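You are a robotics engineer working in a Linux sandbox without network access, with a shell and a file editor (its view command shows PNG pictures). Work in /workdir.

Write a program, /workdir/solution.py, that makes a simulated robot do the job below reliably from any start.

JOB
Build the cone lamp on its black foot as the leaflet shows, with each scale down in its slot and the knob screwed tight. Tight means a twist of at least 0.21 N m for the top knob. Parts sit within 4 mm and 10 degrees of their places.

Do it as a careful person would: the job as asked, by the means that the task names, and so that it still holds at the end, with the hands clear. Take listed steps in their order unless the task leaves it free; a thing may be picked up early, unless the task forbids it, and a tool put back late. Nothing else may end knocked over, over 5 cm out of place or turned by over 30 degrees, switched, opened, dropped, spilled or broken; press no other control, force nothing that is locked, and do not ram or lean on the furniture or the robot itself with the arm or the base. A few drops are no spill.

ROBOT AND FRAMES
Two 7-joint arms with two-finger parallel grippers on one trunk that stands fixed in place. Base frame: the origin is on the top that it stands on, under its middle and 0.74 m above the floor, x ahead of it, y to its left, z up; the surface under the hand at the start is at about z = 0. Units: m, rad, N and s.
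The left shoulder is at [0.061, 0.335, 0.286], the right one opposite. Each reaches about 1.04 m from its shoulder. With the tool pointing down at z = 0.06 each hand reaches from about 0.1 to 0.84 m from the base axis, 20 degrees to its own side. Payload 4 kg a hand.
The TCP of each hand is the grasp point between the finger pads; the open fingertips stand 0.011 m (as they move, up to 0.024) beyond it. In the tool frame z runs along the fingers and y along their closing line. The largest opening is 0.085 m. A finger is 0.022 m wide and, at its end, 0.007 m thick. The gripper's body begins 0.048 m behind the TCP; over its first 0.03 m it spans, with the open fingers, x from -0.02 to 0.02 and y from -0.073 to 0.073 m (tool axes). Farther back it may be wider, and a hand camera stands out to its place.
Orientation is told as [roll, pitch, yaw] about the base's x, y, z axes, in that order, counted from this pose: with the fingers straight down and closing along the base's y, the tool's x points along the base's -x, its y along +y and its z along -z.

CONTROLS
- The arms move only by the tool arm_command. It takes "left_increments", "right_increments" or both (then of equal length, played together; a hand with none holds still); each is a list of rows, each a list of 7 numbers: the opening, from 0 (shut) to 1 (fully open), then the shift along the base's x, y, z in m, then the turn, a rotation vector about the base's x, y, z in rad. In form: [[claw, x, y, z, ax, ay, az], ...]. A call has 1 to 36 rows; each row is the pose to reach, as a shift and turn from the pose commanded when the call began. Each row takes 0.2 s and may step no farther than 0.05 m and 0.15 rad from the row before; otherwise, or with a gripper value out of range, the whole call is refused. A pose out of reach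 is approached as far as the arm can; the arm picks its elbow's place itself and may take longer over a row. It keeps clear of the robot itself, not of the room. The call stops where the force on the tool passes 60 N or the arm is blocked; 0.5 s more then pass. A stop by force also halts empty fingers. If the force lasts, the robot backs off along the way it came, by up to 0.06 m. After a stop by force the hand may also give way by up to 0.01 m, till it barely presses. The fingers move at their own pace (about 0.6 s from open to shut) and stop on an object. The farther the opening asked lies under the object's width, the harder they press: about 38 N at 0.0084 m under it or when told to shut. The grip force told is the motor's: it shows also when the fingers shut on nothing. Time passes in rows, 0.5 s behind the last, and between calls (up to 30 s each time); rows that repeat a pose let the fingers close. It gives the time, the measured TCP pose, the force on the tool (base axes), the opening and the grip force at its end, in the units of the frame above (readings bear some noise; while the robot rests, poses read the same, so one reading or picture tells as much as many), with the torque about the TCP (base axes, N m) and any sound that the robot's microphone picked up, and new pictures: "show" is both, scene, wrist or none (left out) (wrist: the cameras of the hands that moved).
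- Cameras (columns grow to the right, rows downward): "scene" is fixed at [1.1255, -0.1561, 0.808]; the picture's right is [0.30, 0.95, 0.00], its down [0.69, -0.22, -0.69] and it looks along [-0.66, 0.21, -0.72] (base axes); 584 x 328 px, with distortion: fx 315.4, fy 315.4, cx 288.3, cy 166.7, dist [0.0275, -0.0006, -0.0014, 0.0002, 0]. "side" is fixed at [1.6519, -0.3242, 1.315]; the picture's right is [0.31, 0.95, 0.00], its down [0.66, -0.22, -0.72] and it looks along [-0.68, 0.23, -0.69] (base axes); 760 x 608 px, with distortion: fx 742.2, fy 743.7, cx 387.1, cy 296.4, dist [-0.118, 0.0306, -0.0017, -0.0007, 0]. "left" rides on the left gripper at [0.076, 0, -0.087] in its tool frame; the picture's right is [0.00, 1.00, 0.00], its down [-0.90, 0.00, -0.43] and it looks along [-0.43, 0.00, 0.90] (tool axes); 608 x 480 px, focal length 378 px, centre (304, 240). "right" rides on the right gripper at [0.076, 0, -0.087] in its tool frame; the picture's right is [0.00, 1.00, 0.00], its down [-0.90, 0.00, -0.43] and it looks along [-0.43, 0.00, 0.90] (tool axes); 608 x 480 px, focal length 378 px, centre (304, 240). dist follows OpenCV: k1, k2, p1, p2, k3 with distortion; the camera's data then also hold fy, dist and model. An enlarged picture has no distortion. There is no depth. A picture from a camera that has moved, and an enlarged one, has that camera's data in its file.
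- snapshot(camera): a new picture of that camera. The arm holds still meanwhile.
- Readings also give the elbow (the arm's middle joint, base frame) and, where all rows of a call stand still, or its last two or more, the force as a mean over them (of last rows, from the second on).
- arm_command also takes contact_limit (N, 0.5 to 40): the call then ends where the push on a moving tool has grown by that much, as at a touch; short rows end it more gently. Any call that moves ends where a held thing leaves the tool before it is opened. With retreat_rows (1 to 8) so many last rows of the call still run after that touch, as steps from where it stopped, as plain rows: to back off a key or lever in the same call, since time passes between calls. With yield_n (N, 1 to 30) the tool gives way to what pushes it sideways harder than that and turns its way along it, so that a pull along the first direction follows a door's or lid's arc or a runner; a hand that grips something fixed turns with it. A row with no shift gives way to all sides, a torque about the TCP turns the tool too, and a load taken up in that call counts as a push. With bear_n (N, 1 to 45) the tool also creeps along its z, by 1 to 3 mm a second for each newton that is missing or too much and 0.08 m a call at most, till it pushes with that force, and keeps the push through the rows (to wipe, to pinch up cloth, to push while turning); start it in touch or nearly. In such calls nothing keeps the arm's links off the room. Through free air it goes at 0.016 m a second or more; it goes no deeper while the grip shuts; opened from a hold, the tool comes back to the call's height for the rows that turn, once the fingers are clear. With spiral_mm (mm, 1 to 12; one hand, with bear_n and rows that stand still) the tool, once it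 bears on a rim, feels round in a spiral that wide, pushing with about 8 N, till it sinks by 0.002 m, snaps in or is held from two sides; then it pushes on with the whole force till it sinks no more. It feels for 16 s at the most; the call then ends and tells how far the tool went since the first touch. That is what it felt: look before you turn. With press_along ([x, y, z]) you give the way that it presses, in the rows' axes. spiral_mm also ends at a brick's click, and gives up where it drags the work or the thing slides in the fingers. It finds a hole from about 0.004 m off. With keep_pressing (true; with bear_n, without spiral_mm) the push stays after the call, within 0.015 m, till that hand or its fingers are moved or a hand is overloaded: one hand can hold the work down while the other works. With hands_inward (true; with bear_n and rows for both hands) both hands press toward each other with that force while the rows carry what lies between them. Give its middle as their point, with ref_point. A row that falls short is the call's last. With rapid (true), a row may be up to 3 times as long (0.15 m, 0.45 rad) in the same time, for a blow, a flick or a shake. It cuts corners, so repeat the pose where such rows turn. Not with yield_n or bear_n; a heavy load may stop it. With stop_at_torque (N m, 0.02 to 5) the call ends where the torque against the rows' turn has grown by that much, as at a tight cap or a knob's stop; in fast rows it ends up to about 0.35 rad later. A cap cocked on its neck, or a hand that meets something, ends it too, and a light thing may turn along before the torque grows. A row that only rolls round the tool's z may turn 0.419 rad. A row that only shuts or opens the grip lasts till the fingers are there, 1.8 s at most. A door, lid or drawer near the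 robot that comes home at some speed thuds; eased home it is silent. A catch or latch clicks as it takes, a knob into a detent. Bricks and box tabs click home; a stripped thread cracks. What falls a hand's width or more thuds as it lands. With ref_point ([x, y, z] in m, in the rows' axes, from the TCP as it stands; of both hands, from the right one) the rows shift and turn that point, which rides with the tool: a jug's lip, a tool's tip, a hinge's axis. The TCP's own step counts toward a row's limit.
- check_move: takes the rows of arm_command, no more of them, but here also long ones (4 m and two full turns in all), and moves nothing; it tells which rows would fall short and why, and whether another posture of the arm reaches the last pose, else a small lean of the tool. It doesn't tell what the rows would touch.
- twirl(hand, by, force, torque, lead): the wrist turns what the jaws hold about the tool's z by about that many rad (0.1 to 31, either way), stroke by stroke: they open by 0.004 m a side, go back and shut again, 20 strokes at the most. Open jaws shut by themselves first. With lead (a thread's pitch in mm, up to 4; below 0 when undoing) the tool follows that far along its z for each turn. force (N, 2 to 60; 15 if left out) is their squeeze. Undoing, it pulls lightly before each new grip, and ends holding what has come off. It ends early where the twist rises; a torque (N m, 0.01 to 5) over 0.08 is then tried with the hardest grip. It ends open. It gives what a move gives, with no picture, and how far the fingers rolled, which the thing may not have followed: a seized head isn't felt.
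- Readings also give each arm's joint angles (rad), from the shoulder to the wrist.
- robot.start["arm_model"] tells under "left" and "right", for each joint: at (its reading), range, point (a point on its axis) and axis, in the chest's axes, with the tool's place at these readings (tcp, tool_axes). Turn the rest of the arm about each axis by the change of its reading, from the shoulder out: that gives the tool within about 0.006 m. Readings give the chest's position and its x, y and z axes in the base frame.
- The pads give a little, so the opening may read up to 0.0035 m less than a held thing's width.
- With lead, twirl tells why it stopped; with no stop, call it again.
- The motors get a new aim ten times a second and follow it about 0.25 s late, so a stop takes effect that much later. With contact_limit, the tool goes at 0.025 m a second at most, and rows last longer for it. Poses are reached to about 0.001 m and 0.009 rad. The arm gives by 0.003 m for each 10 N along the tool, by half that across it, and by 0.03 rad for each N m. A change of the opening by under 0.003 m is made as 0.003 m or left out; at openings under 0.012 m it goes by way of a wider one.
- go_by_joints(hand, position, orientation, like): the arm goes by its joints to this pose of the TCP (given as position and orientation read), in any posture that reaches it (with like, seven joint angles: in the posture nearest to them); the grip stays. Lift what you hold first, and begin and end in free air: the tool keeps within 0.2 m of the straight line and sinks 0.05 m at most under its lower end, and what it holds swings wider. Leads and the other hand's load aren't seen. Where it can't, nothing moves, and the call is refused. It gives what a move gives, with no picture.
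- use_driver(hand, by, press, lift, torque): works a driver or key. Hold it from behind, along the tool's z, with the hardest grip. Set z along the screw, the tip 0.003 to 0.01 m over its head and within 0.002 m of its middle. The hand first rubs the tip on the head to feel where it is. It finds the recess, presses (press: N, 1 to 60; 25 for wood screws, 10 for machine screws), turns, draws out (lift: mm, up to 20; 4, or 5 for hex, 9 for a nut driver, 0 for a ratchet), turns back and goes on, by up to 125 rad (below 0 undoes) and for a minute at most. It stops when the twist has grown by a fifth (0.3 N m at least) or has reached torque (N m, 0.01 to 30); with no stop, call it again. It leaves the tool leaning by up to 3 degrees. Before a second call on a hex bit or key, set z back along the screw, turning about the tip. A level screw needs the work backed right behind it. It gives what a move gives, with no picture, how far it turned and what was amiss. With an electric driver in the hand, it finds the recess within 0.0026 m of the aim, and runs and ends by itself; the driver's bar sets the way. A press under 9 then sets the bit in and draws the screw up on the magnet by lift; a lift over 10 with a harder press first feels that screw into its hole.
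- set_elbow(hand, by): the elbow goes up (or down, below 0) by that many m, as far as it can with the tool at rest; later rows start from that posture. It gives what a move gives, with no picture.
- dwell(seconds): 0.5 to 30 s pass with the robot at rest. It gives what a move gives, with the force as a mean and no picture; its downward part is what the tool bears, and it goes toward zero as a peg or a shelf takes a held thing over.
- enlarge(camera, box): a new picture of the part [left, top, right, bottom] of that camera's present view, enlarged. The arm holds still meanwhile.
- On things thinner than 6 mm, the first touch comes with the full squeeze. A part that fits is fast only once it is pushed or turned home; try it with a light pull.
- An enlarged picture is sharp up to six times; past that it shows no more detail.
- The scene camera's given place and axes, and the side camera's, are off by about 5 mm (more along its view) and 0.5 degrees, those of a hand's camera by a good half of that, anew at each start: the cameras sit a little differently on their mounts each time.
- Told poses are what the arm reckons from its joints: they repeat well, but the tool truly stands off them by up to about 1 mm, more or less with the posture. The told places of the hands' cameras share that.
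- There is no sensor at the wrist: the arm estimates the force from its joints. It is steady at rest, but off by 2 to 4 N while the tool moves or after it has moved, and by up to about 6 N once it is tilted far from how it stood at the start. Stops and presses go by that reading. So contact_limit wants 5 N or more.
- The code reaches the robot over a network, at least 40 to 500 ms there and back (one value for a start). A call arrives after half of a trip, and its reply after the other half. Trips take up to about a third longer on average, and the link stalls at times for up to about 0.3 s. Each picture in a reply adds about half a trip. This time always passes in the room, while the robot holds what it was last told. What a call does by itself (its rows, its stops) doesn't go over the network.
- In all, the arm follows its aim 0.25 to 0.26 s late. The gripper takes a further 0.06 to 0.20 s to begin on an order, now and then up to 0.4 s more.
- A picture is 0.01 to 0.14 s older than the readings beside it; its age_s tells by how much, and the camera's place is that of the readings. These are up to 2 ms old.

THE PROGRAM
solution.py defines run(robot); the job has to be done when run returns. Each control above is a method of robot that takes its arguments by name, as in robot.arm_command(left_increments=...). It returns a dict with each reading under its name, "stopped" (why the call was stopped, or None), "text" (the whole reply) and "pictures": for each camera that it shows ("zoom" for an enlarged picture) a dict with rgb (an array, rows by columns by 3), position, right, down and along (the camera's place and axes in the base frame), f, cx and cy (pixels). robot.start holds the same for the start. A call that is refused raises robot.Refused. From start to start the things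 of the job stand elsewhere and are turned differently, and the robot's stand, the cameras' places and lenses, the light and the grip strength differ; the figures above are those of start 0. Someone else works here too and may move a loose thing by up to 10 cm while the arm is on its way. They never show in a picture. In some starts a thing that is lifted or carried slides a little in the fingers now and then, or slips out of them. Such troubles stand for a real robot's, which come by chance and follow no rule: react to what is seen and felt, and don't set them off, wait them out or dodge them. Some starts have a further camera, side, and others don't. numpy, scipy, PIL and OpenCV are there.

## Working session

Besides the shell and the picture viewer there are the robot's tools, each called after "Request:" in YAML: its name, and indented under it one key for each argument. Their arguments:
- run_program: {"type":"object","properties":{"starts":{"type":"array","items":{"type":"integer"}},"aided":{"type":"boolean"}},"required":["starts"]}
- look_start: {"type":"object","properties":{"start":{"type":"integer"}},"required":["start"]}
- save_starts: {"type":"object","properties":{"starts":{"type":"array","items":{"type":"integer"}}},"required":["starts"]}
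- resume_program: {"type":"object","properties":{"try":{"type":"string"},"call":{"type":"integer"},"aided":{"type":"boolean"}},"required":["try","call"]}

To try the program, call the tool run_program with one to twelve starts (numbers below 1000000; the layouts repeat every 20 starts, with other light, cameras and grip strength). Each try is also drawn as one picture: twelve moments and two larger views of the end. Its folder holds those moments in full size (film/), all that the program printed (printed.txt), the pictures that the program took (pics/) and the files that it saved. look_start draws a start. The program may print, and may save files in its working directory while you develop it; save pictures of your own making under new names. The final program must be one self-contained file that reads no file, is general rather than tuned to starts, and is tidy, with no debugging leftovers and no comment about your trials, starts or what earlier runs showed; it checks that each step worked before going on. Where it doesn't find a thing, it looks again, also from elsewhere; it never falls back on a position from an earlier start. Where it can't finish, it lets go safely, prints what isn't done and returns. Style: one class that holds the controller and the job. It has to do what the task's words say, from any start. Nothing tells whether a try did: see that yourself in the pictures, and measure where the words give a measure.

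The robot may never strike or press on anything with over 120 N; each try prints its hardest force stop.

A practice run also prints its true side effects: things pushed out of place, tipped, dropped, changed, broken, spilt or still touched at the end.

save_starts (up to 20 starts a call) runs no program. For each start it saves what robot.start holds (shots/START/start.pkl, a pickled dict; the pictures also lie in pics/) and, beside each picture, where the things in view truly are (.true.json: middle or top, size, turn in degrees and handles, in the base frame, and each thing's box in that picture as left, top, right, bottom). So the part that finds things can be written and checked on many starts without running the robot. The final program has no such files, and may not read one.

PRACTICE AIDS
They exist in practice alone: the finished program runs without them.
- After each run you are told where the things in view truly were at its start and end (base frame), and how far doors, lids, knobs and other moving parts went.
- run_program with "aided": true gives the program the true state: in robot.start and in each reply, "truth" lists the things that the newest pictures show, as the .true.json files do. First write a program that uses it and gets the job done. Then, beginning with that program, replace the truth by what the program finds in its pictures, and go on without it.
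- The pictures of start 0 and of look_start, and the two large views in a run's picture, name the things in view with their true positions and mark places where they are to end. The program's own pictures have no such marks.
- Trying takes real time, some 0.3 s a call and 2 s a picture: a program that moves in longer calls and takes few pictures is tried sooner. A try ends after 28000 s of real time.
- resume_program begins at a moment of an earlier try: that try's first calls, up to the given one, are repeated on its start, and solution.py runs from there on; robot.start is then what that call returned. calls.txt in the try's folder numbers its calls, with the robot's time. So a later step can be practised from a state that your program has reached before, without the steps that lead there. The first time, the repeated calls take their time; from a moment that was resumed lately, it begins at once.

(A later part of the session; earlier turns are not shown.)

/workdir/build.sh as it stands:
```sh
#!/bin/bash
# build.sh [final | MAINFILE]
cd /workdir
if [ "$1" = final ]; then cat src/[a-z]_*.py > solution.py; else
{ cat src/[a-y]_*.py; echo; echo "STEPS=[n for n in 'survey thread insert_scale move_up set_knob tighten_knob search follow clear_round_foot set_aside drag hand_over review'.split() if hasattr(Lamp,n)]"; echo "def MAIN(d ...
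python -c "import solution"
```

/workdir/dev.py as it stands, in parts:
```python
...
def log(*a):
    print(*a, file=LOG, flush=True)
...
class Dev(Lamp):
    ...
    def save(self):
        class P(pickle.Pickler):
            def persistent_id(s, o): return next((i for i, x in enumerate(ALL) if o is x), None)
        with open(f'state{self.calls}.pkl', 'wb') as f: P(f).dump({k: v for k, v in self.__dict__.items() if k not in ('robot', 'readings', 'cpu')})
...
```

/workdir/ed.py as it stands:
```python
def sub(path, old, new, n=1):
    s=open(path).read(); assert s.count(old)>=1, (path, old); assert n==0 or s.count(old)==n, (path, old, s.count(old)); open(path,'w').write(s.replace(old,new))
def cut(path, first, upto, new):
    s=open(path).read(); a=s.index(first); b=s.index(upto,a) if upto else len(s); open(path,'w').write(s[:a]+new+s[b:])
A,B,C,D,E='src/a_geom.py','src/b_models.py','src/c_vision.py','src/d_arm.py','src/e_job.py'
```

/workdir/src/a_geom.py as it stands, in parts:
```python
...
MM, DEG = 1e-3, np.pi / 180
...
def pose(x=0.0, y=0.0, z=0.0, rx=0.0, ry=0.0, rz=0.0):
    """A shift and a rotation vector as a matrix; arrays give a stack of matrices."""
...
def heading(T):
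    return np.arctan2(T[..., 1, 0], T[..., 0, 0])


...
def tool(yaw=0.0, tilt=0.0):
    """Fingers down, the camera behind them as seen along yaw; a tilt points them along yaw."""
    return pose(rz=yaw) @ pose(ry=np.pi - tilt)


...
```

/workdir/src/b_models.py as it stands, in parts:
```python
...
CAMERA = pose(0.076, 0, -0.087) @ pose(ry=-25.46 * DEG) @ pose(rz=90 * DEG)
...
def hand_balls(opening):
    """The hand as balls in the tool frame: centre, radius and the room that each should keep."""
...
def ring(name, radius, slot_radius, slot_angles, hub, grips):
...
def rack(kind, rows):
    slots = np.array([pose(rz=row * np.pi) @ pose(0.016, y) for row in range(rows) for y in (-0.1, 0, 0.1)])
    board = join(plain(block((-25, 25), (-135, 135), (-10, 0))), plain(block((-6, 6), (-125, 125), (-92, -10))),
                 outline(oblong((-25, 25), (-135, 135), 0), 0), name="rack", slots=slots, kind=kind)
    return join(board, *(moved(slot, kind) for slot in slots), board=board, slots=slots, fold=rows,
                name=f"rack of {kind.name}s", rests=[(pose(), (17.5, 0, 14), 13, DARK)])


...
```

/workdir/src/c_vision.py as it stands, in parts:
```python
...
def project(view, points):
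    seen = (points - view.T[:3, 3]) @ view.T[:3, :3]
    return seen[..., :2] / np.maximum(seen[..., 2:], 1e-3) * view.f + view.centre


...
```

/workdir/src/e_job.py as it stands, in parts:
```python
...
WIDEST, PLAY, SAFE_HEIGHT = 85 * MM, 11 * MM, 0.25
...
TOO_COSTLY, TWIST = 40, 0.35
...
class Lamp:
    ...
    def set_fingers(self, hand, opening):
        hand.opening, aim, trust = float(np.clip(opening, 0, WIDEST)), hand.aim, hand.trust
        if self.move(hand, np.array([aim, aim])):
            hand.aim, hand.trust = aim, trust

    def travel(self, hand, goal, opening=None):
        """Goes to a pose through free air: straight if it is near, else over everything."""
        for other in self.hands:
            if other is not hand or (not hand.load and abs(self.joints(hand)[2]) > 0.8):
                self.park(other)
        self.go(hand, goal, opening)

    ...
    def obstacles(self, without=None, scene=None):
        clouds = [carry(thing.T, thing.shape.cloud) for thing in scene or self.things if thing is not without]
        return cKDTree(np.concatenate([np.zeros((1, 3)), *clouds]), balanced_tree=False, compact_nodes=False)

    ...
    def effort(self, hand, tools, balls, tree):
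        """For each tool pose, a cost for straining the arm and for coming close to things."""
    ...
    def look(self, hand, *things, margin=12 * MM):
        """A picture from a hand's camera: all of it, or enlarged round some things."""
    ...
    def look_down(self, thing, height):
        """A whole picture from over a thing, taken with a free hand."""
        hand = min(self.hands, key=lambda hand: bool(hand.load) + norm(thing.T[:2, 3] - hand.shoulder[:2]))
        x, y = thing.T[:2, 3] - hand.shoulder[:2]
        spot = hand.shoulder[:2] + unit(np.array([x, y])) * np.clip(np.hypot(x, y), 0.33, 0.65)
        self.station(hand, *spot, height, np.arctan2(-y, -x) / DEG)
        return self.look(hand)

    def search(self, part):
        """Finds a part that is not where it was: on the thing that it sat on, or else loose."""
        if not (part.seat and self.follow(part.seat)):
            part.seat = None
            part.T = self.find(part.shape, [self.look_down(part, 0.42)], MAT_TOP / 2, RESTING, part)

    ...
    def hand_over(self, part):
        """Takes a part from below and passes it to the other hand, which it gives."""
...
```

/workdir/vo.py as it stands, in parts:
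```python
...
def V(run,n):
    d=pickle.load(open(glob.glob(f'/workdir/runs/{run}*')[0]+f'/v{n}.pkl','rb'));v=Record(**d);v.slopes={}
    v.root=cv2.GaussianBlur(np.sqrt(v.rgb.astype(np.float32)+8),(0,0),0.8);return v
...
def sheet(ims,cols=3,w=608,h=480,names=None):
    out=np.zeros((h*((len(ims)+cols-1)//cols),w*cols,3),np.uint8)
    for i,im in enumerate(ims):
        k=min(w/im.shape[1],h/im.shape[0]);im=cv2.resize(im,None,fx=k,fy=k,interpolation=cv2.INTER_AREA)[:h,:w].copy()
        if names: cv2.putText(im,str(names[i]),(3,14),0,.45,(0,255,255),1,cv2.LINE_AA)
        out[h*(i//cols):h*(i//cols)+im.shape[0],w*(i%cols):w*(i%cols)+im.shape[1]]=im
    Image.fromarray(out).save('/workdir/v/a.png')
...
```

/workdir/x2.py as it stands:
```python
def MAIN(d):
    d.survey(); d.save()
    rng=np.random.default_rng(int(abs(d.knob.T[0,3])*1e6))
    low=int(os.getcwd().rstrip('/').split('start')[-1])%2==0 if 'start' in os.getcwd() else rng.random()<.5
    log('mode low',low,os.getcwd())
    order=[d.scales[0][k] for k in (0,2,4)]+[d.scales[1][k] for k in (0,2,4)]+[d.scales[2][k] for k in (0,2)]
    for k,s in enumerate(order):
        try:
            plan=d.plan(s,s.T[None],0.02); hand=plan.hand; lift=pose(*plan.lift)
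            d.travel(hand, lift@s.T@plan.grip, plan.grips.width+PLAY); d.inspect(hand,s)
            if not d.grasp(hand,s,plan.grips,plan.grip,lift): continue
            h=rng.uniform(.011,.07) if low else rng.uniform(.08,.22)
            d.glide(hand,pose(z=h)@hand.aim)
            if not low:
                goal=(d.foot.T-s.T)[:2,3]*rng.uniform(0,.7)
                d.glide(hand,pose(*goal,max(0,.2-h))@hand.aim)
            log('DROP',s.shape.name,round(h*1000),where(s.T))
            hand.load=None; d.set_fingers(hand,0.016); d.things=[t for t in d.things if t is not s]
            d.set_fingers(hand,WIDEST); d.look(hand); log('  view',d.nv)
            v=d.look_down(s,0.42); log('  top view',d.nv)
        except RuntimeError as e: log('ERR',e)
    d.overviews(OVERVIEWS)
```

Request:
run_program:
  starts: [0,2,4,1,7,9]

```text
start 0: the program ran to its end; ended at 336 s after 185 calls; force stops 0; side effects: none; picture: runs/030_start0/film.png
truly, at the start (base frame, m): light sleeve middle [0.453, 0.088, 0.052], turned -139.0 degrees; large lamp ring middle [0.622, -0.077, 0.029], turned 141.0 degrees; large veneer scale middle [0.743, -0.135, 0.069], turned 135.0 degrees; large veneer scale middle [0.673, -0.206, 0.069], turned 135.0 degrees; large veneer scale middle [0.602, -0.277, 0.069], turned 135.0 degrees; large veneer scale middle [0.791, -0.183, 0.069], turned -45.0 degrees; large veneer scale middle [0.72, -0.253, 0.069], turned -45.0 degrees; large veneer scale middle [0.65, -0.324, 0.069], turned -45.0 degrees; medium lamp ring middle [0.482, -0.194, 0.027], turned -125.0 degrees; medium veneer scale middle [0.28, 0.328, 0.078], turned 135.0 degrees; medium veneer scale middle [0.209, 0.258, 0.078], turned 135.0 degrees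; medium veneer scale middle [0.138, 0.187, 0.078], turned 135.0 degrees; medium veneer scale middle [0.335, 0.273, 0.078], turned -45.0 degrees; medium veneer scale middle [0.265, 0.202, 0.078], turned -45.0 degrees; medium veneer scale middle [0.194, 0.131, 0.078], turned -45.0 degrees; small lamp ring middle [0.545, 0.146, 0.014], turned -18.0 degrees
truly, at the end (base frame, m): light sleeve middle [0.453, 0.088, 0.052], turned -139.0 degrees; large lamp ring middle [0.622, -0.077, 0.029], turned 141.0 degrees; large veneer scale middle [0.753, -0.149, 0.074], turned 127.0 degrees; large veneer scale middle [0.673, -0.206, 0.069], turned 135.0 degrees; large veneer scale middle [0.608, -0.283, 0.071], turned 135.0 degrees; large veneer scale middle [0.791, -0.183, 0.069], turned -45.0 degrees; large veneer scale middle [0.721, -0.253, 0.069], turned -43.0 degrees; large veneer scale middle [0.65, -0.324, 0.069], turned -45.0 degrees; medium lamp ring middle [0.482, -0.194, 0.027], turned -125.0 degrees; medium veneer scale middle [0.28, 0.329, 0.078], turned 134.0 degrees; medium veneer scale middle [0.209, 0.258, 0.078], turned 135.0 degrees; medium veneer scale middle [0.142, 0.184, 0.078], turned 135.0 degrees; medium veneer scale middle [0.335, 0.273, 0.078], turned -45.0 degrees; medium veneer scale middle [0.249, 0.218, 0.074], turned -45.0 degrees; medium veneer scale middle [0.194, 0.131, 0.078], turned -45.0 degrees; small lamp ring middle [0.55, 0.146, 0.014], turned -16.0 degrees

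start 2: the program ran to its end; ended at 284 s after 186 calls; force stops 0; side effects: none; picture: runs/030_start2/film.png
truly, at the start (base frame, m): light sleeve middle [0.541, 0.059, 0.052], turned 26.0 degrees; large lamp ring middle [0.651, -0.064, 0.029], turned 135.0 degrees; large veneer scale middle [0.743, -0.135, 0.069], turned 135.0 degrees; large veneer scale middle [0.673, -0.206, 0.069], turned 135.0 degrees; large veneer scale middle [0.602, -0.277, 0.069], turned 135.0 degrees; large veneer scale middle [0.791, -0.183, 0.069], turned -45.0 degrees; large veneer scale middle [0.72, -0.253, 0.069], turned -45.0 degrees; large veneer scale middle [0.65, -0.324, 0.069], turned -45.0 degrees; medium lamp ring middle [0.52, -0.18, 0.027], turned 50.0 degrees; medium veneer scale middle [0.28, 0.328, 0.078], turned 135.0 degrees; medium veneer scale middle [0.209, 0.258, 0.078], turned 135.0 degrees; medium veneer scale middle [0.138, 0.187, 0.078], turned 135.0 degrees; medium veneer scale middle [0.335, 0.273, 0.078], turned -45.0 degrees; medium veneer scale middle [0.265, 0.202, 0.078], turned -45.0 degrees; medium veneer scale middle [0.194, 0.131, 0.078], turned -45.0 degrees; small lamp ring middle [0.537, 0.158, 0.014], turned 51.0 degrees
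truly, at the end (base frame, m): light sleeve middle [0.541, 0.059, 0.052], turned 26.0 degrees; large lamp ring middle [0.651, -0.064, 0.029], turned 135.0 degrees; large veneer scale middle [0.743, -0.135, 0.069], turned 135.0 degrees; large veneer scale middle [0.673, -0.206, 0.069], turned 135.0 degrees; large veneer scale middle [0.602, -0.277, 0.069], turned 135.0 degrees; large veneer scale middle [0.791, -0.183, 0.069], turned -45.0 degrees; large veneer scale middle [0.716, -0.248, 0.071], turned -45.0 degrees; large veneer scale middle [0.65, -0.324, 0.069], turned -45.0 degrees; medium lamp ring middle [0.52, -0.18, 0.027], turned 50.0 degrees; medium veneer scale middle [0.285, 0.323, 0.077], turned 135.0 degrees; medium veneer scale middle [0.209, 0.258, 0.078], turned 135.0 degrees; medium veneer scale middle [0.139, 0.187, 0.078], turned 135.0 degrees; medium veneer scale middle [0.335, 0.273, 0.078], turned -45.0 degrees; medium veneer scale middle [0.264, 0.202, 0.078], turned -47.0 degrees; medium veneer scale middle [0.194, 0.131, 0.078], turned -45.0 degrees; small lamp ring middle [0.537, 0.158, 0.014], turned 51.0 degrees

start 4: the program ran to its end; ended at 313 s after 188 calls; force stops 0; side effects: none; picture: runs/030_start4/film.png
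truly, at the start (base frame, m): light sleeve middle [0.601, 0.028, 0.052], turned 135.0 degrees; large lamp ring middle [0.679, -0.038, 0.029], turned 123.0 degrees; large veneer scale middle [0.743, -0.135, 0.069], turned 135.0 degrees; large veneer scale middle [0.673, -0.206, 0.069], turned 135.0 degrees; large veneer scale middle [0.602, -0.277, 0.069], turned 135.0 degrees; large veneer scale middle [0.791, -0.183, 0.069], turned -45.0 degrees; large veneer scale middle [0.72, -0.253, 0.069], turned -45.0 degrees; large veneer scale middle [0.65, -0.324, 0.069], turned -45.0 degrees; medium lamp ring middle [0.52, -0.158, 0.027], turned -97.0 degrees; medium veneer scale middle [0.28, 0.328, 0.078], turned 135.0 degrees; medium veneer scale middle [0.209, 0.258, 0.078], turned 135.0 degrees; medium veneer scale middle [0.138, 0.187, 0.078], turned 135.0 degrees; medium veneer scale middle [0.335, 0.273, 0.078], turned -45.0 degrees; medium veneer scale middle [0.265, 0.202, 0.078], turned -45.0 degrees; medium veneer scale middle [0.194, 0.131, 0.078], turned -45.0 degrees; small lamp ring middle [0.565, 0.117, 0.014], turned -59.0 degrees
truly, at the end (base frame, m): light sleeve middle [0.601, 0.028, 0.052], turned 135.0 degrees; large lamp ring middle [0.679, -0.038, 0.029], turned 123.0 degrees; large veneer scale middle [0.761, -0.144, 0.072], turned 135.0 degrees; large veneer scale middle [0.673, -0.206, 0.069], turned 135.0 degrees; large veneer scale middle [0.608, -0.282, 0.071], turned 135.0 degrees; large veneer scale middle [0.791, -0.183, 0.069], turned -45.0 degrees; large veneer scale middle [0.714, -0.251, 0.071], turned -45.0 degrees; large veneer scale middle [0.65, -0.324, 0.069], turned -45.0 degrees; medium lamp ring middle [0.52, -0.158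, 0.027], turned -97.0 degrees; medium veneer scale middle [0.28, 0.328, 0.078], turned 135.0 degrees; medium veneer scale middle [0.209, 0.258, 0.078], turned 135.0 degrees; medium veneer scale middle [0.139, 0.187, 0.078], turned 134.0 degrees; medium veneer scale middle [0.335, 0.273, 0.078], turned -45.0 degrees; medium veneer scale middle [0.249, 0.217, 0.074], turned -45.0 degrees; medium veneer scale middle [0.194, 0.131, 0.078], turned -45.0 degrees; small lamp ring middle [0.565, 0.117, 0.014], turned -59.0 degrees

start 1: the program ran to its end; ended at 302 s after 189 calls; force stops 0; side effects: none; picture: runs/030_start1/film.png
truly, at the start (base frame, m): light sleeve middle [0.688, 0.098, 0.016], turned -45.0 degrees; large lamp ring middle [0.651, -0.064, 0.029], turned 135.0 degrees; large veneer scale middle [0.743, -0.135, 0.069], turned 135.0 degrees; large veneer scale middle [0.673, -0.206, 0.069], turned 135.0 degrees; large veneer scale middle [0.602, -0.277, 0.069], turned 135.0 degrees; large veneer scale middle [0.791, -0.183, 0.069], turned -45.0 degrees; large veneer scale middle [0.72, -0.253, 0.069], turned -45.0 degrees; large veneer scale middle [0.65, -0.324, 0.069], turned -45.0 degrees; medium lamp ring middle [0.53, -0.202, 0.027], turned -100.0 degrees; medium veneer scale middle [0.28, 0.328, 0.078], turned 135.0 degrees; medium veneer scale middle [0.209, 0.258, 0.078], turned 135.0 degrees; medium veneer scale middle [0.138, 0.187, 0.078], turned 135.0 degrees; medium veneer scale middle [0.335, 0.273, 0.078], turned -45.0 degrees; medium veneer scale middle [0.265, 0.202, 0.078], turned -45.0 degrees; medium veneer scale middle [0.194, 0.131, 0.078], turned -45.0 degrees; small lamp ring middle [0.588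, 0.096, 0.014], turned 151.0 degrees
truly, at the end (base frame, m): light sleeve middle [0.688, 0.098, 0.016], turned -45.0 degrees; large lamp ring middle [0.651, -0.064, 0.029], turned 135.0 degrees; large veneer scale middle [0.709, -0.144, 0.03], turned 2.0 degrees; large veneer scale middle [0.672, -0.206, 0.069], turned 138.0 degrees; large veneer scale middle [0.593, -0.259, 0.02], turned 102.0 degrees; large veneer scale middle [0.791, -0.183, 0.069], turned -45.0 degrees; large veneer scale middle [0.467, -0.087, 0.049], turned 119.0 degrees; large veneer scale middle [0.65, -0.324, 0.069], turned -45.0 degrees; medium lamp ring middle [0.527, -0.199, 0.027], turned -97.0 degrees; medium veneer scale middle [0.288, 0.233, 0.046], turned -8.0 degrees; medium veneer scale middle [0.209, 0.258, 0.078], turned 135.0 degrees; medium veneer scale middle [0.154, 0.172, 0.074], turned 135.0 degrees; medium veneer scale middle [0.336, 0.274, 0.078], turned -41.0 degrees; medium veneer scale middle [0.369, 0.081, 0.025], turned -52.0 degrees; medium veneer scale middle [0.194, 0.131, 0.078], turned -45.0 degrees; small lamp ring middle [0.588, 0.096, 0.014], turned 151.0 degrees

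start 7: the program ran to its end; ended at 317 s after 187 calls; force stops 0; side effects: none; picture: runs/030_start7/film.png
truly, at the start (base frame, m): light sleeve middle [0.479, 0.223, 0.052], turned -56.0 degrees; large lamp ring middle [0.625, -0.112, 0.029], turned -37.0 degrees; large veneer scale middle [0.743, -0.135, 0.069], turned 135.0 degrees; large veneer scale middle [0.673, -0.206, 0.069], turned 135.0 degrees; large veneer scale middle [0.602, -0.277, 0.069], turned 135.0 degrees; large veneer scale middle [0.791, -0.183, 0.069], turned -45.0 degrees; large veneer scale middle [0.72, -0.254, 0.069], turned -45.0 degrees; large veneer scale middle [0.65, -0.324, 0.069], turned -45.0 degrees; medium lamp ring middle [0.504, -0.189, 0.027], turned 150.0 degrees; medium veneer scale middle [0.28, 0.328, 0.078], turned 135.0 degrees; medium veneer scale middle [0.209, 0.258, 0.078], turned 135.0 degrees; medium veneer scale middle [0.138, 0.187, 0.078], turned 135.0 degrees; medium veneer scale middle [0.335, 0.273, 0.078], turned -45.0 degrees; medium veneer scale middle [0.265, 0.202, 0.078], turned -45.0 degrees; medium veneer scale middle [0.194, 0.131, 0.078], turned -45.0 degrees; small lamp ring middle [0.556, 0.055, 0.014], turned -167.0 degrees
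truly, at the end (base frame, m): light sleeve middle [0.479, 0.223, 0.052], turned -56.0 degrees; large lamp ring middle [0.625, -0.111, 0.029], turned -37.0 degrees; large veneer scale middle [0.731, -0.135, 0.02], turned 76.0 degrees; large veneer scale middle [0.672, -0.206, 0.069], turned 138.0 degrees; large veneer scale middle [0.554, -0.26, 0.02], turned 169.0 degrees; large veneer scale middle [0.791, -0.183, 0.069], turned -45.0 degrees; large veneer scale middle [0.558, -0.1, 0.048], turned 133.0 degrees; large veneer scale middle [0.65, -0.324, 0.069], turned -45.0 degrees; medium lamp ring middle [0.504, -0.189, 0.027], turned 150.0 degrees; medium veneer scale middle [0.329, 0.188, 0.041], turned -170.0 degrees; medium veneer scale middle [0.209, 0.258, 0.078], turned 135.0 degrees; medium veneer scale middle [0.259, 0.128, 0.041], turned 81.0 degrees; medium veneer scale middle [0.336, 0.273, 0.078], turned -45.0 degrees; medium veneer scale middle [0.277, -0.027, 0.031], turned -122.0 degrees; medium veneer scale middle [0.194, 0.131, 0.078], turned -45.0 degrees; small lamp ring middle [0.556, 0.055, 0.014], turned -167.0 degrees

start 9: the program ran to its end; ended at 398 s after 197 calls; force stops 0; side effects: none; picture: runs/030_start9/film.png
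truly, at the start (base frame, m): light sleeve middle [0.468, 0.113, 0.052], turned 123.0 degrees; large lamp ring middle [0.653, -0.095, 0.029], turned -133.0 degrees; large veneer scale middle [0.743, -0.135, 0.069], turned 135.0 degrees; large veneer scale middle [0.673, -0.206, 0.069], turned 135.0 degrees; large veneer scale middle [0.602, -0.277, 0.069], turned 135.0 degrees; large veneer scale middle [0.791, -0.183, 0.069], turned -45.0 degrees; large veneer scale middle [0.72, -0.253, 0.069], turned -45.0 degrees; large veneer scale middle [0.65, -0.324, 0.069], turned -45.0 degrees; medium lamp ring middle [0.499, -0.18, 0.027], turned -86.0 degrees; medium veneer scale middle [0.28, 0.328, 0.078], turned 135.0 degrees; medium veneer scale middle [0.209, 0.258, 0.078], turned 135.0 degrees; medium veneer scale middle [0.138, 0.187, 0.078], turned 135.0 degrees; medium veneer scale middle [0.335, 0.273, 0.078], turned -45.0 degrees; medium veneer scale middle [0.265, 0.202, 0.078], turned -45.0 degrees; medium veneer scale middle [0.194, 0.131, 0.078], turned -45.0 degrees; small lamp ring middle [0.548, 0.069, 0.014], turned 135.0 degrees
truly, at the end (base frame, m): light sleeve middle [0.469, 0.113, 0.052], turned 125.0 degrees; large lamp ring middle [0.653, -0.094, 0.029], turned -133.0 degrees; large veneer scale middle [0.711, -0.127, 0.02], turned 126.0 degrees; large veneer scale middle [0.673, -0.206, 0.069], turned 135.0 degrees; large veneer scale middle [0.579, -0.112, 0.038], turned 66.0 degrees; large veneer scale middle [0.791, -0.183, 0.069], turned -45.0 degrees; large veneer scale middle [0.643, -0.165, 0.028], turned -52.0 degrees; large veneer scale middle [0.65, -0.324, 0.069], turned -45.0 degrees; medium lamp ring middle [0.498, -0.18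, 0.027], turned -86.0 degrees; medium veneer scale middle [0.33, 0.219, 0.031], turned 67.0 degrees; medium veneer scale middle [0.209, 0.258, 0.078], turned 135.0 degrees; medium veneer scale middle [0.239, 0.14, 0.03], turned -75.0 degrees; medium veneer scale middle [0.336, 0.274, 0.078], turned -41.0 degrees; medium veneer scale middle [0.276, 0.155, 0.041], turned 70.0 degrees; medium veneer scale middle [0.193, 0.131, 0.078], turned -45.0 degrees; small lamp ring middle [0.548, 0.069, 0.014], turned 135.0 degrees
```

```bash
cd /workdir; cat > dv.py <<'EOF'
from vo import *
import re
def drops(s):
    L=open(f'/workdir/runs/030_start{s}/log.txt').read()
    return [(m[0],int(m[1]),np.array(m[2].split(),float)/1000,float(m[3]),int(m[4]),int(m[5])) for m in re.findall(r'DROP (\w+ scale) (\d+) \[(.*?)\] yaw (\S+).*?view (\d+).*?top view (\d+)',L,re.S)]
if __name__=='__main__':
    ims=[];names=[]
    for s in sys.argv[2:]:
        for name,h,p,yaw,a,b in drops(s):
            v=V(f'030_start{s}',b); u=project(v,np.array([[p[0],p[1],.06]]))[0].astype(int); r=int(sys.argv[1])
            im=np.pad((255*(v.rgb/255.)**.75).astype(np.uint8),((r,r),(r,r),(0,0)))[max(u[1],0):u[1]+2*r,max(u[0],0):u[0]+2*r]
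            ims.append(cv2.resize(im,(240,240),interpolation=cv2.INTER_CUBIC));names.append(f'{s} {name[:3]} {h} v{b}')
    sheet(ims,8,240,240,names)
EOF
python dv.py 75 0 2 4
```

```text
(no output)
```

View /workdir/v/a.png

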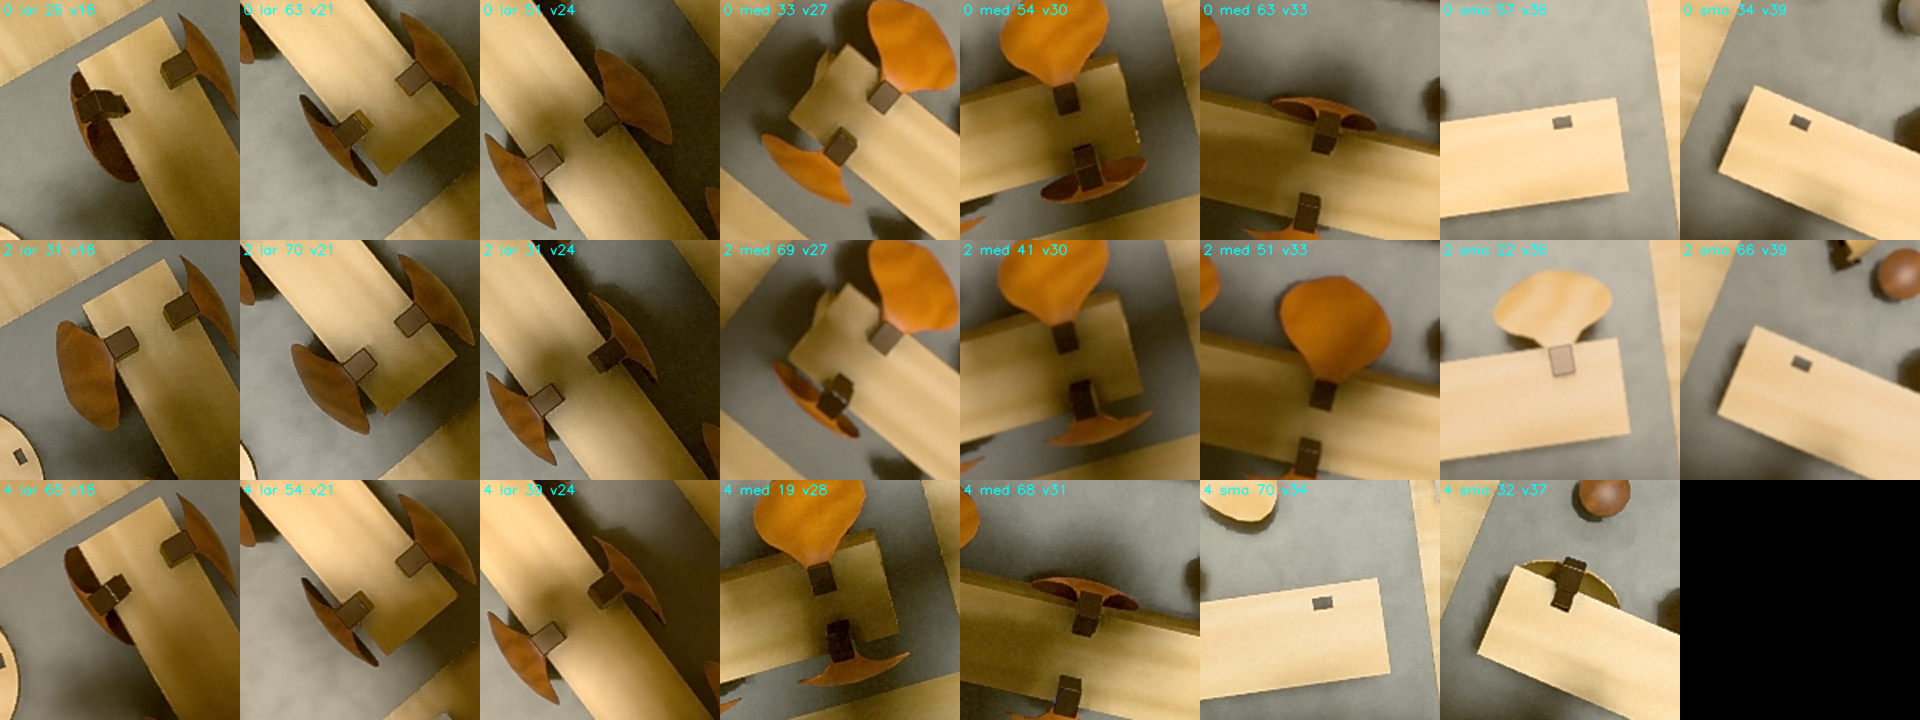

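```bash
cd /workdir && python - <<'EOF'
from vo import *
ims=[];names=[]
for s in (1,7,9):
    n=max(int(f.split('/v')[-1][:-4]) for f in glob.glob(f'runs/030_start{s}/v*.pkl'))
    for k in (n-2,n-1,n):
        ims.append((255*(V(f'030_start{s}',k).rgb[:400]/255.)**.75).astype(np.uint8));names.append(f'{s} v{k}')
sheet(ims,3,608,400,names)
EOF
```

```text
(no output)
```

View /workdir/v/a.png

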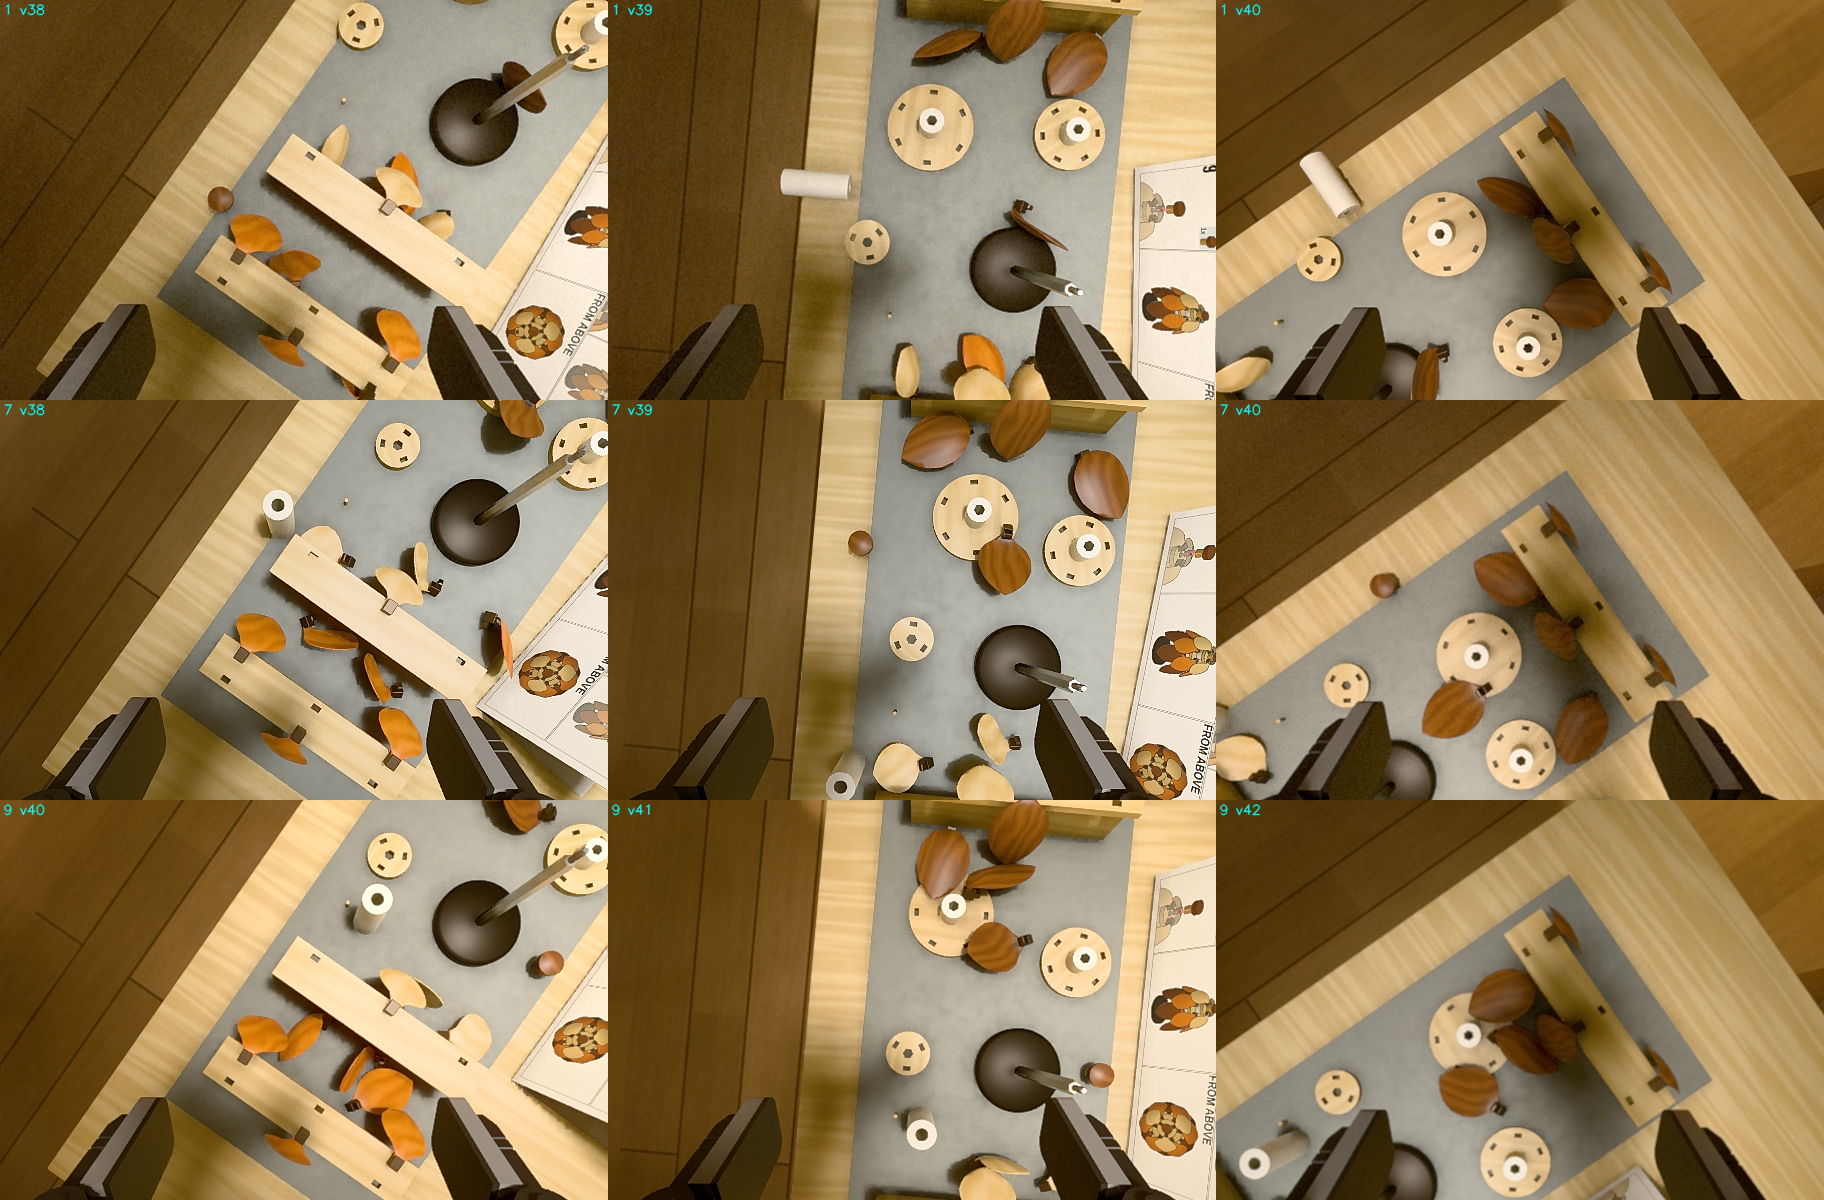

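```bash
cd /workdir
python - <<'EOF'
from ed import *
sub(E,'''    def search(self, part):''','''    def look_round(self, point):
        """Whole pictures of a point from the sides that a hand can reach."""
        views, tree = [], self.obstacles()
        for yaw in heading(self.kit) + np.arange(4) * np.pi / 2:
            tools = np.array([pose(*point) @ tool(yaw + aside, tilt * DEG) @ pose(rz=0) @ CAMERA @ pose(z=-0.4)
                              for tilt in (10, 0, -10) for aside in (0.2, -0.2)])
            tools[:, :3, 3] = point - 0.4 * tools[:, :3, 2]
            tools = tools @ inv(CAMERA)
            costs = np.array([self.effort(hand, tools, hand_balls(WIDEST), tree) + np.arange(6) / 2
                              for hand in self.hands])
            index, best = np.unravel_index(costs.argmin(), costs.shape)
            if costs.min() < TOO_COSTLY:
                self.travel(self.hands[index], tools[best], WIDEST)
                views.append(self.look(self.hands[index]))
        return views

    def search(self, part):''')
sub(E,"pose(*point) @ tool(yaw + aside, tilt * DEG) @ pose(rz=0) @ CAMERA @ pose(z=-0.4)","tool(yaw + aside, tilt * DEG) @ CAMERA")
sub('x2.py',"""            d.set_fingers(hand,WIDEST); d.look(hand); log('  view',d.nv)
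            v=d.look_down(s,0.42); log('  top view',d.nv)""","""            d.set_fingers(hand,WIDEST); log('  view',d.nv+1)
            d.look_round(np.r_[s.T[:2,3],0.05]); log('  top view',d.nv); d.save(); log('  state',d.calls)""")
sub('x2.py',"order=[d.scales[0][k] for k in (0,2,4)]+[d.scales[1][k] for k in (0,2,4)]+[d.scales[2][k] for k in (0,2)]","j=rng.integers(2); order=[d.scales[0][k] for k in ((0,2,4),(1,3,5))[j]]+[d.scales[1][k] for k in ((1,3,5),(0,2,4))[j]]+[d.scales[2][k] for k in (0,2)]")
EOF
./build.sh x2.py
```

```text
(no output)
```

Request:
run_program:
  starts: [20,22,21,29]

```text
start 20: the program ran to its end; ended at 480 s after 274 calls; force stops 0; side effects: none; picture: runs/031_start20/film.png
truly, at the start (base frame, m): light sleeve middle [0.453, 0.088, 0.052], turned -139.0 degrees; large lamp ring middle [0.622, -0.077, 0.029], turned 141.0 degrees; large veneer scale middle [0.743, -0.135, 0.069], turned 135.0 degrees; large veneer scale middle [0.673, -0.206, 0.069], turned 135.0 degrees; large veneer scale middle [0.602, -0.277, 0.069], turned 135.0 degrees; large veneer scale middle [0.791, -0.183, 0.069], turned -45.0 degrees; large veneer scale middle [0.72, -0.253, 0.069], turned -45.0 degrees; large veneer scale middle [0.65, -0.324, 0.069], turned -45.0 degrees; medium lamp ring middle [0.482, -0.194, 0.027], turned -125.0 degrees; medium veneer scale middle [0.28, 0.328, 0.078], turned 135.0 degrees; medium veneer scale middle [0.209, 0.258, 0.078], turned 135.0 degrees; medium veneer scale middle [0.138, 0.187, 0.078], turned 135.0 degrees; medium veneer scale middle [0.335, 0.273, 0.078], turned -45.0 degrees; medium veneer scale middle [0.265, 0.202, 0.078], turned -45.0 degrees; medium veneer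 scale middle [0.194, 0.131, 0.078], turned -45.0 degrees; small lamp ring middle [0.545, 0.146, 0.014], turned -18.0 degrees
truly, at the end (base frame, m): light sleeve middle [0.453, 0.088, 0.052], turned -139.0 degrees; large lamp ring middle [0.622, -0.077, 0.029], turned 141.0 degrees; large veneer scale middle [0.743, -0.135, 0.069], turned 135.0 degrees; large veneer scale middle [0.673, -0.206, 0.069], turned 136.0 degrees; large veneer scale middle [0.602, -0.277, 0.069], turned 135.0 degrees; large veneer scale middle [0.791, -0.183, 0.069], turned -45.0 degrees; large veneer scale middle [0.72, -0.253, 0.069], turned -45.0 degrees; large veneer scale middle [0.65, -0.324, 0.069], turned -45.0 degrees; medium lamp ring middle [0.482, -0.194, 0.027], turned -125.0 degrees; medium veneer scale middle [0.279, 0.328, 0.078], turned 135.0 degrees; medium veneer scale middle [0.209, 0.258, 0.078], turned 135.0 degrees; medium veneer scale middle [0.138, 0.187, 0.078], turned 136.0 degrees; medium veneer scale middle [0.335, 0.273, 0.078], turned -45.0 degrees; medium veneer scale middle [0.249, 0.218, 0.074], turned -45.0 degrees; medium veneer scale middle [0.194, 0.131, 0.078], turned -45.0 degrees; small lamp ring middle [0.545, 0.146, 0.014], turned -18.0 degrees

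start 22: the program ran to its end; ended at 496 s after 275 calls; force stops 0; side effects: none; picture: runs/031_start22/film.png
truly, at the start (base frame, m): light sleeve middle [0.541, 0.059, 0.052], turned 26.0 degrees; large lamp ring middle [0.651, -0.064, 0.029], turned 135.0 degrees; large veneer scale middle [0.743, -0.135, 0.069], turned 135.0 degrees; large veneer scale middle [0.673, -0.206, 0.069], turned 135.0 degrees; large veneer scale middle [0.602, -0.277, 0.069], turned 135.0 degrees; large veneer scale middle [0.791, -0.183, 0.069], turned -45.0 degrees; large veneer scale middle [0.72, -0.254, 0.069], turned -45.0 degrees; large veneer scale middle [0.65, -0.324, 0.069], turned -45.0 degrees; medium lamp ring middle [0.52, -0.18, 0.027], turned 50.0 degrees; medium veneer scale middle [0.28, 0.328, 0.078], turned 135.0 degrees; medium veneer scale middle [0.209, 0.258, 0.078], turned 135.0 degrees; medium veneer scale middle [0.138, 0.187, 0.078], turned 135.0 degrees; medium veneer scale middle [0.335, 0.273, 0.078], turned -45.0 degrees; medium veneer scale middle [0.265, 0.202, 0.078], turned -45.0 degrees; medium veneer scale middle [0.194, 0.131, 0.078], turned -45.0 degrees; small lamp ring middle [0.537, 0.158, 0.014], turned 51.0 degrees
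truly, at the end (base frame, m): light sleeve middle [0.541, 0.059, 0.052], turned 26.0 degrees; large lamp ring middle [0.65, -0.064, 0.029], turned 135.0 degrees; large veneer scale middle [0.743, -0.135, 0.069], turned 135.0 degrees; large veneer scale middle [0.673, -0.206, 0.069], turned 135.0 degrees; large veneer scale middle [0.602, -0.276, 0.069], turned 134.0 degrees; large veneer scale middle [0.791, -0.183, 0.069], turned -45.0 degrees; large veneer scale middle [0.713, -0.252, 0.071], turned -45.0 degrees; large veneer scale middle [0.65, -0.324, 0.069], turned -45.0 degrees; medium lamp ring middle [0.52, -0.18, 0.027], turned 50.0 degrees; medium veneer scale middle [0.28, 0.328, 0.078], turned 135.0 degrees; medium veneer scale middle [0.213, 0.253, 0.078], turned 135.0 degrees; medium veneer scale middle [0.138, 0.187, 0.078], turned 135.0 degrees; medium veneer scale middle [0.332, 0.276, 0.078], turned -45.0 degrees; medium veneer scale middle [0.265, 0.202, 0.078], turned -45.0 degrees; medium veneer scale middle [0.194, 0.131, 0.078], turned -45.0 degrees; small lamp ring middle [0.537, 0.158, 0.014], turned 51.0 degrees

start 21: the program ran to its end; ended at 517 s after 294 calls; force stops 0; side effects: none; picture: runs/031_start21/film.png
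truly, at the start (base frame, m): light sleeve middle [0.688, 0.098, 0.016], turned -45.0 degrees; large lamp ring middle [0.651, -0.064, 0.029], turned 135.0 degrees; large veneer scale middle [0.743, -0.135, 0.069], turned 135.0 degrees; large veneer scale middle [0.673, -0.206, 0.069], turned 135.0 degrees; large veneer scale middle [0.602, -0.277, 0.069], turned 135.0 degrees; large veneer scale middle [0.791, -0.183, 0.069], turned -45.0 degrees; large veneer scale middle [0.72, -0.254, 0.069], turned -45.0 degrees; large veneer scale middle [0.65, -0.324, 0.069], turned -45.0 degrees; medium lamp ring middle [0.53, -0.202, 0.027], turned -100.0 degrees; medium veneer scale middle [0.28, 0.328, 0.078], turned 135.0 degrees; medium veneer scale middle [0.209, 0.258, 0.078], turned 135.0 degrees; medium veneer scale middle [0.138, 0.187, 0.078], turned 135.0 degrees; medium veneer scale middle [0.335, 0.273, 0.078], turned -45.0 degrees; medium veneer scale middle [0.265, 0.202, 0.078], turned -45.0 degrees; medium veneer scale middle [0.194, 0.131, 0.078], turned -45.0 degrees; small lamp ring middle [0.588, 0.095, 0.014], turned 151.0 degrees
truly, at the end (base frame, m): light sleeve middle [0.688, 0.098, 0.016], turned -45.0 degrees; large lamp ring middle [0.65, -0.064, 0.029], turned 135.0 degrees; large veneer scale middle [0.743, -0.135, 0.069], turned 135.0 degrees; large veneer scale middle [0.52, -0.105, 0.02], turned 158.0 degrees; large veneer scale middle [0.602, -0.276, 0.069], turned 135.0 degrees; large veneer scale middle [0.581, -0.005, 0.02], turned 94.0 degrees; large veneer scale middle [0.72, -0.254, 0.069], turned -45.0 degrees; large veneer scale middle [0.646, -0.303, 0.074], turned -45.0 degrees; medium lamp ring middle [0.53, -0.202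, 0.027], turned -100.0 degrees; medium veneer scale middle [0.351, 0.217, 0.038], turned 164.0 degrees; medium veneer scale middle [0.209, 0.258, 0.078], turned 135.0 degrees; medium veneer scale middle [0.224, 0.085, 0.041], turned 119.0 degrees; medium veneer scale middle [0.334, 0.273, 0.077], turned -46.0 degrees; medium veneer scale middle [0.282, 0.195, 0.029], turned -36.0 degrees; medium veneer scale middle [0.194, 0.132, 0.078], turned -43.0 degrees; small lamp ring middle [0.588, 0.095, 0.014], turned 151.0 degrees

start 29: the program ran to its end; ended at 557 s after 307 calls; force stops 0; side effects: none; picture: runs/031_start29/film.png
truly, at the start (base frame, m): light sleeve middle [0.468, 0.113, 0.052], turned 123.0 degrees; large lamp ring middle [0.653, -0.095, 0.029], turned -133.0 degrees; large veneer scale middle [0.743, -0.135, 0.069], turned 135.0 degrees; large veneer scale middle [0.673, -0.206, 0.069], turned 135.0 degrees; large veneer scale middle [0.602, -0.277, 0.069], turned 135.0 degrees; large veneer scale middle [0.791, -0.183, 0.069], turned -45.0 degrees; large veneer scale middle [0.72, -0.253, 0.069], turned -45.0 degrees; large veneer scale middle [0.65, -0.324, 0.069], turned -45.0 degrees; medium lamp ring middle [0.499, -0.18, 0.027], turned -86.0 degrees; medium veneer scale middle [0.28, 0.328, 0.078], turned 135.0 degrees; medium veneer scale middle [0.209, 0.258, 0.078], turned 135.0 degrees; medium veneer scale middle [0.138, 0.187, 0.078], turned 135.0 degrees; medium veneer scale middle [0.335, 0.273, 0.078], turned -45.0 degrees; medium veneer scale middle [0.265, 0.202, 0.078], turned -45.0 degrees; medium veneer scale middle [0.194, 0.131, 0.078], turned -45.0 degrees; small lamp ring middle [0.548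, 0.069, 0.014], turned 135.0 degrees
truly, at the end (base frame, m): light sleeve middle [0.468, 0.113, 0.052], turned 123.0 degrees; large lamp ring middle [0.653, -0.095, 0.029], turned -133.0 degrees; large veneer scale middle [0.743, -0.135, 0.069], turned 135.0 degrees; large veneer scale middle [0.675, -0.18, 0.02], turned -11.0 degrees; large veneer scale middle [0.602, -0.276, 0.069], turned 134.0 degrees; large veneer scale middle [0.609, -0.047, 0.03], turned 38.0 degrees; large veneer scale middle [0.72, -0.253, 0.069], turned -45.0 degrees; large veneer scale middle [0.505, -0.119, 0.021], turned 143.0 degrees; medium lamp ring middle [0.498, -0.18, 0.027], turned -86.0 degrees; medium veneer scale middle [0.551, -0.061, 0.03], turned -58.0 degrees; medium veneer scale middle [0.209, 0.258, 0.078], turned 135.0 degrees; medium veneer scale middle [0.281, 0.116, 0.031], turned 85.0 degrees; medium veneer scale middle [0.335, 0.273, 0.078], turned -45.0 degrees; medium veneer scale middle [0.268, -0.028, 0.03], turned -175.0 degrees; medium veneer scale middle [0.194, 0.131, 0.078], turned -45.0 degrees; small lamp ring middle [0.548, 0.069, 0.014], turned 135.0 degrees
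```

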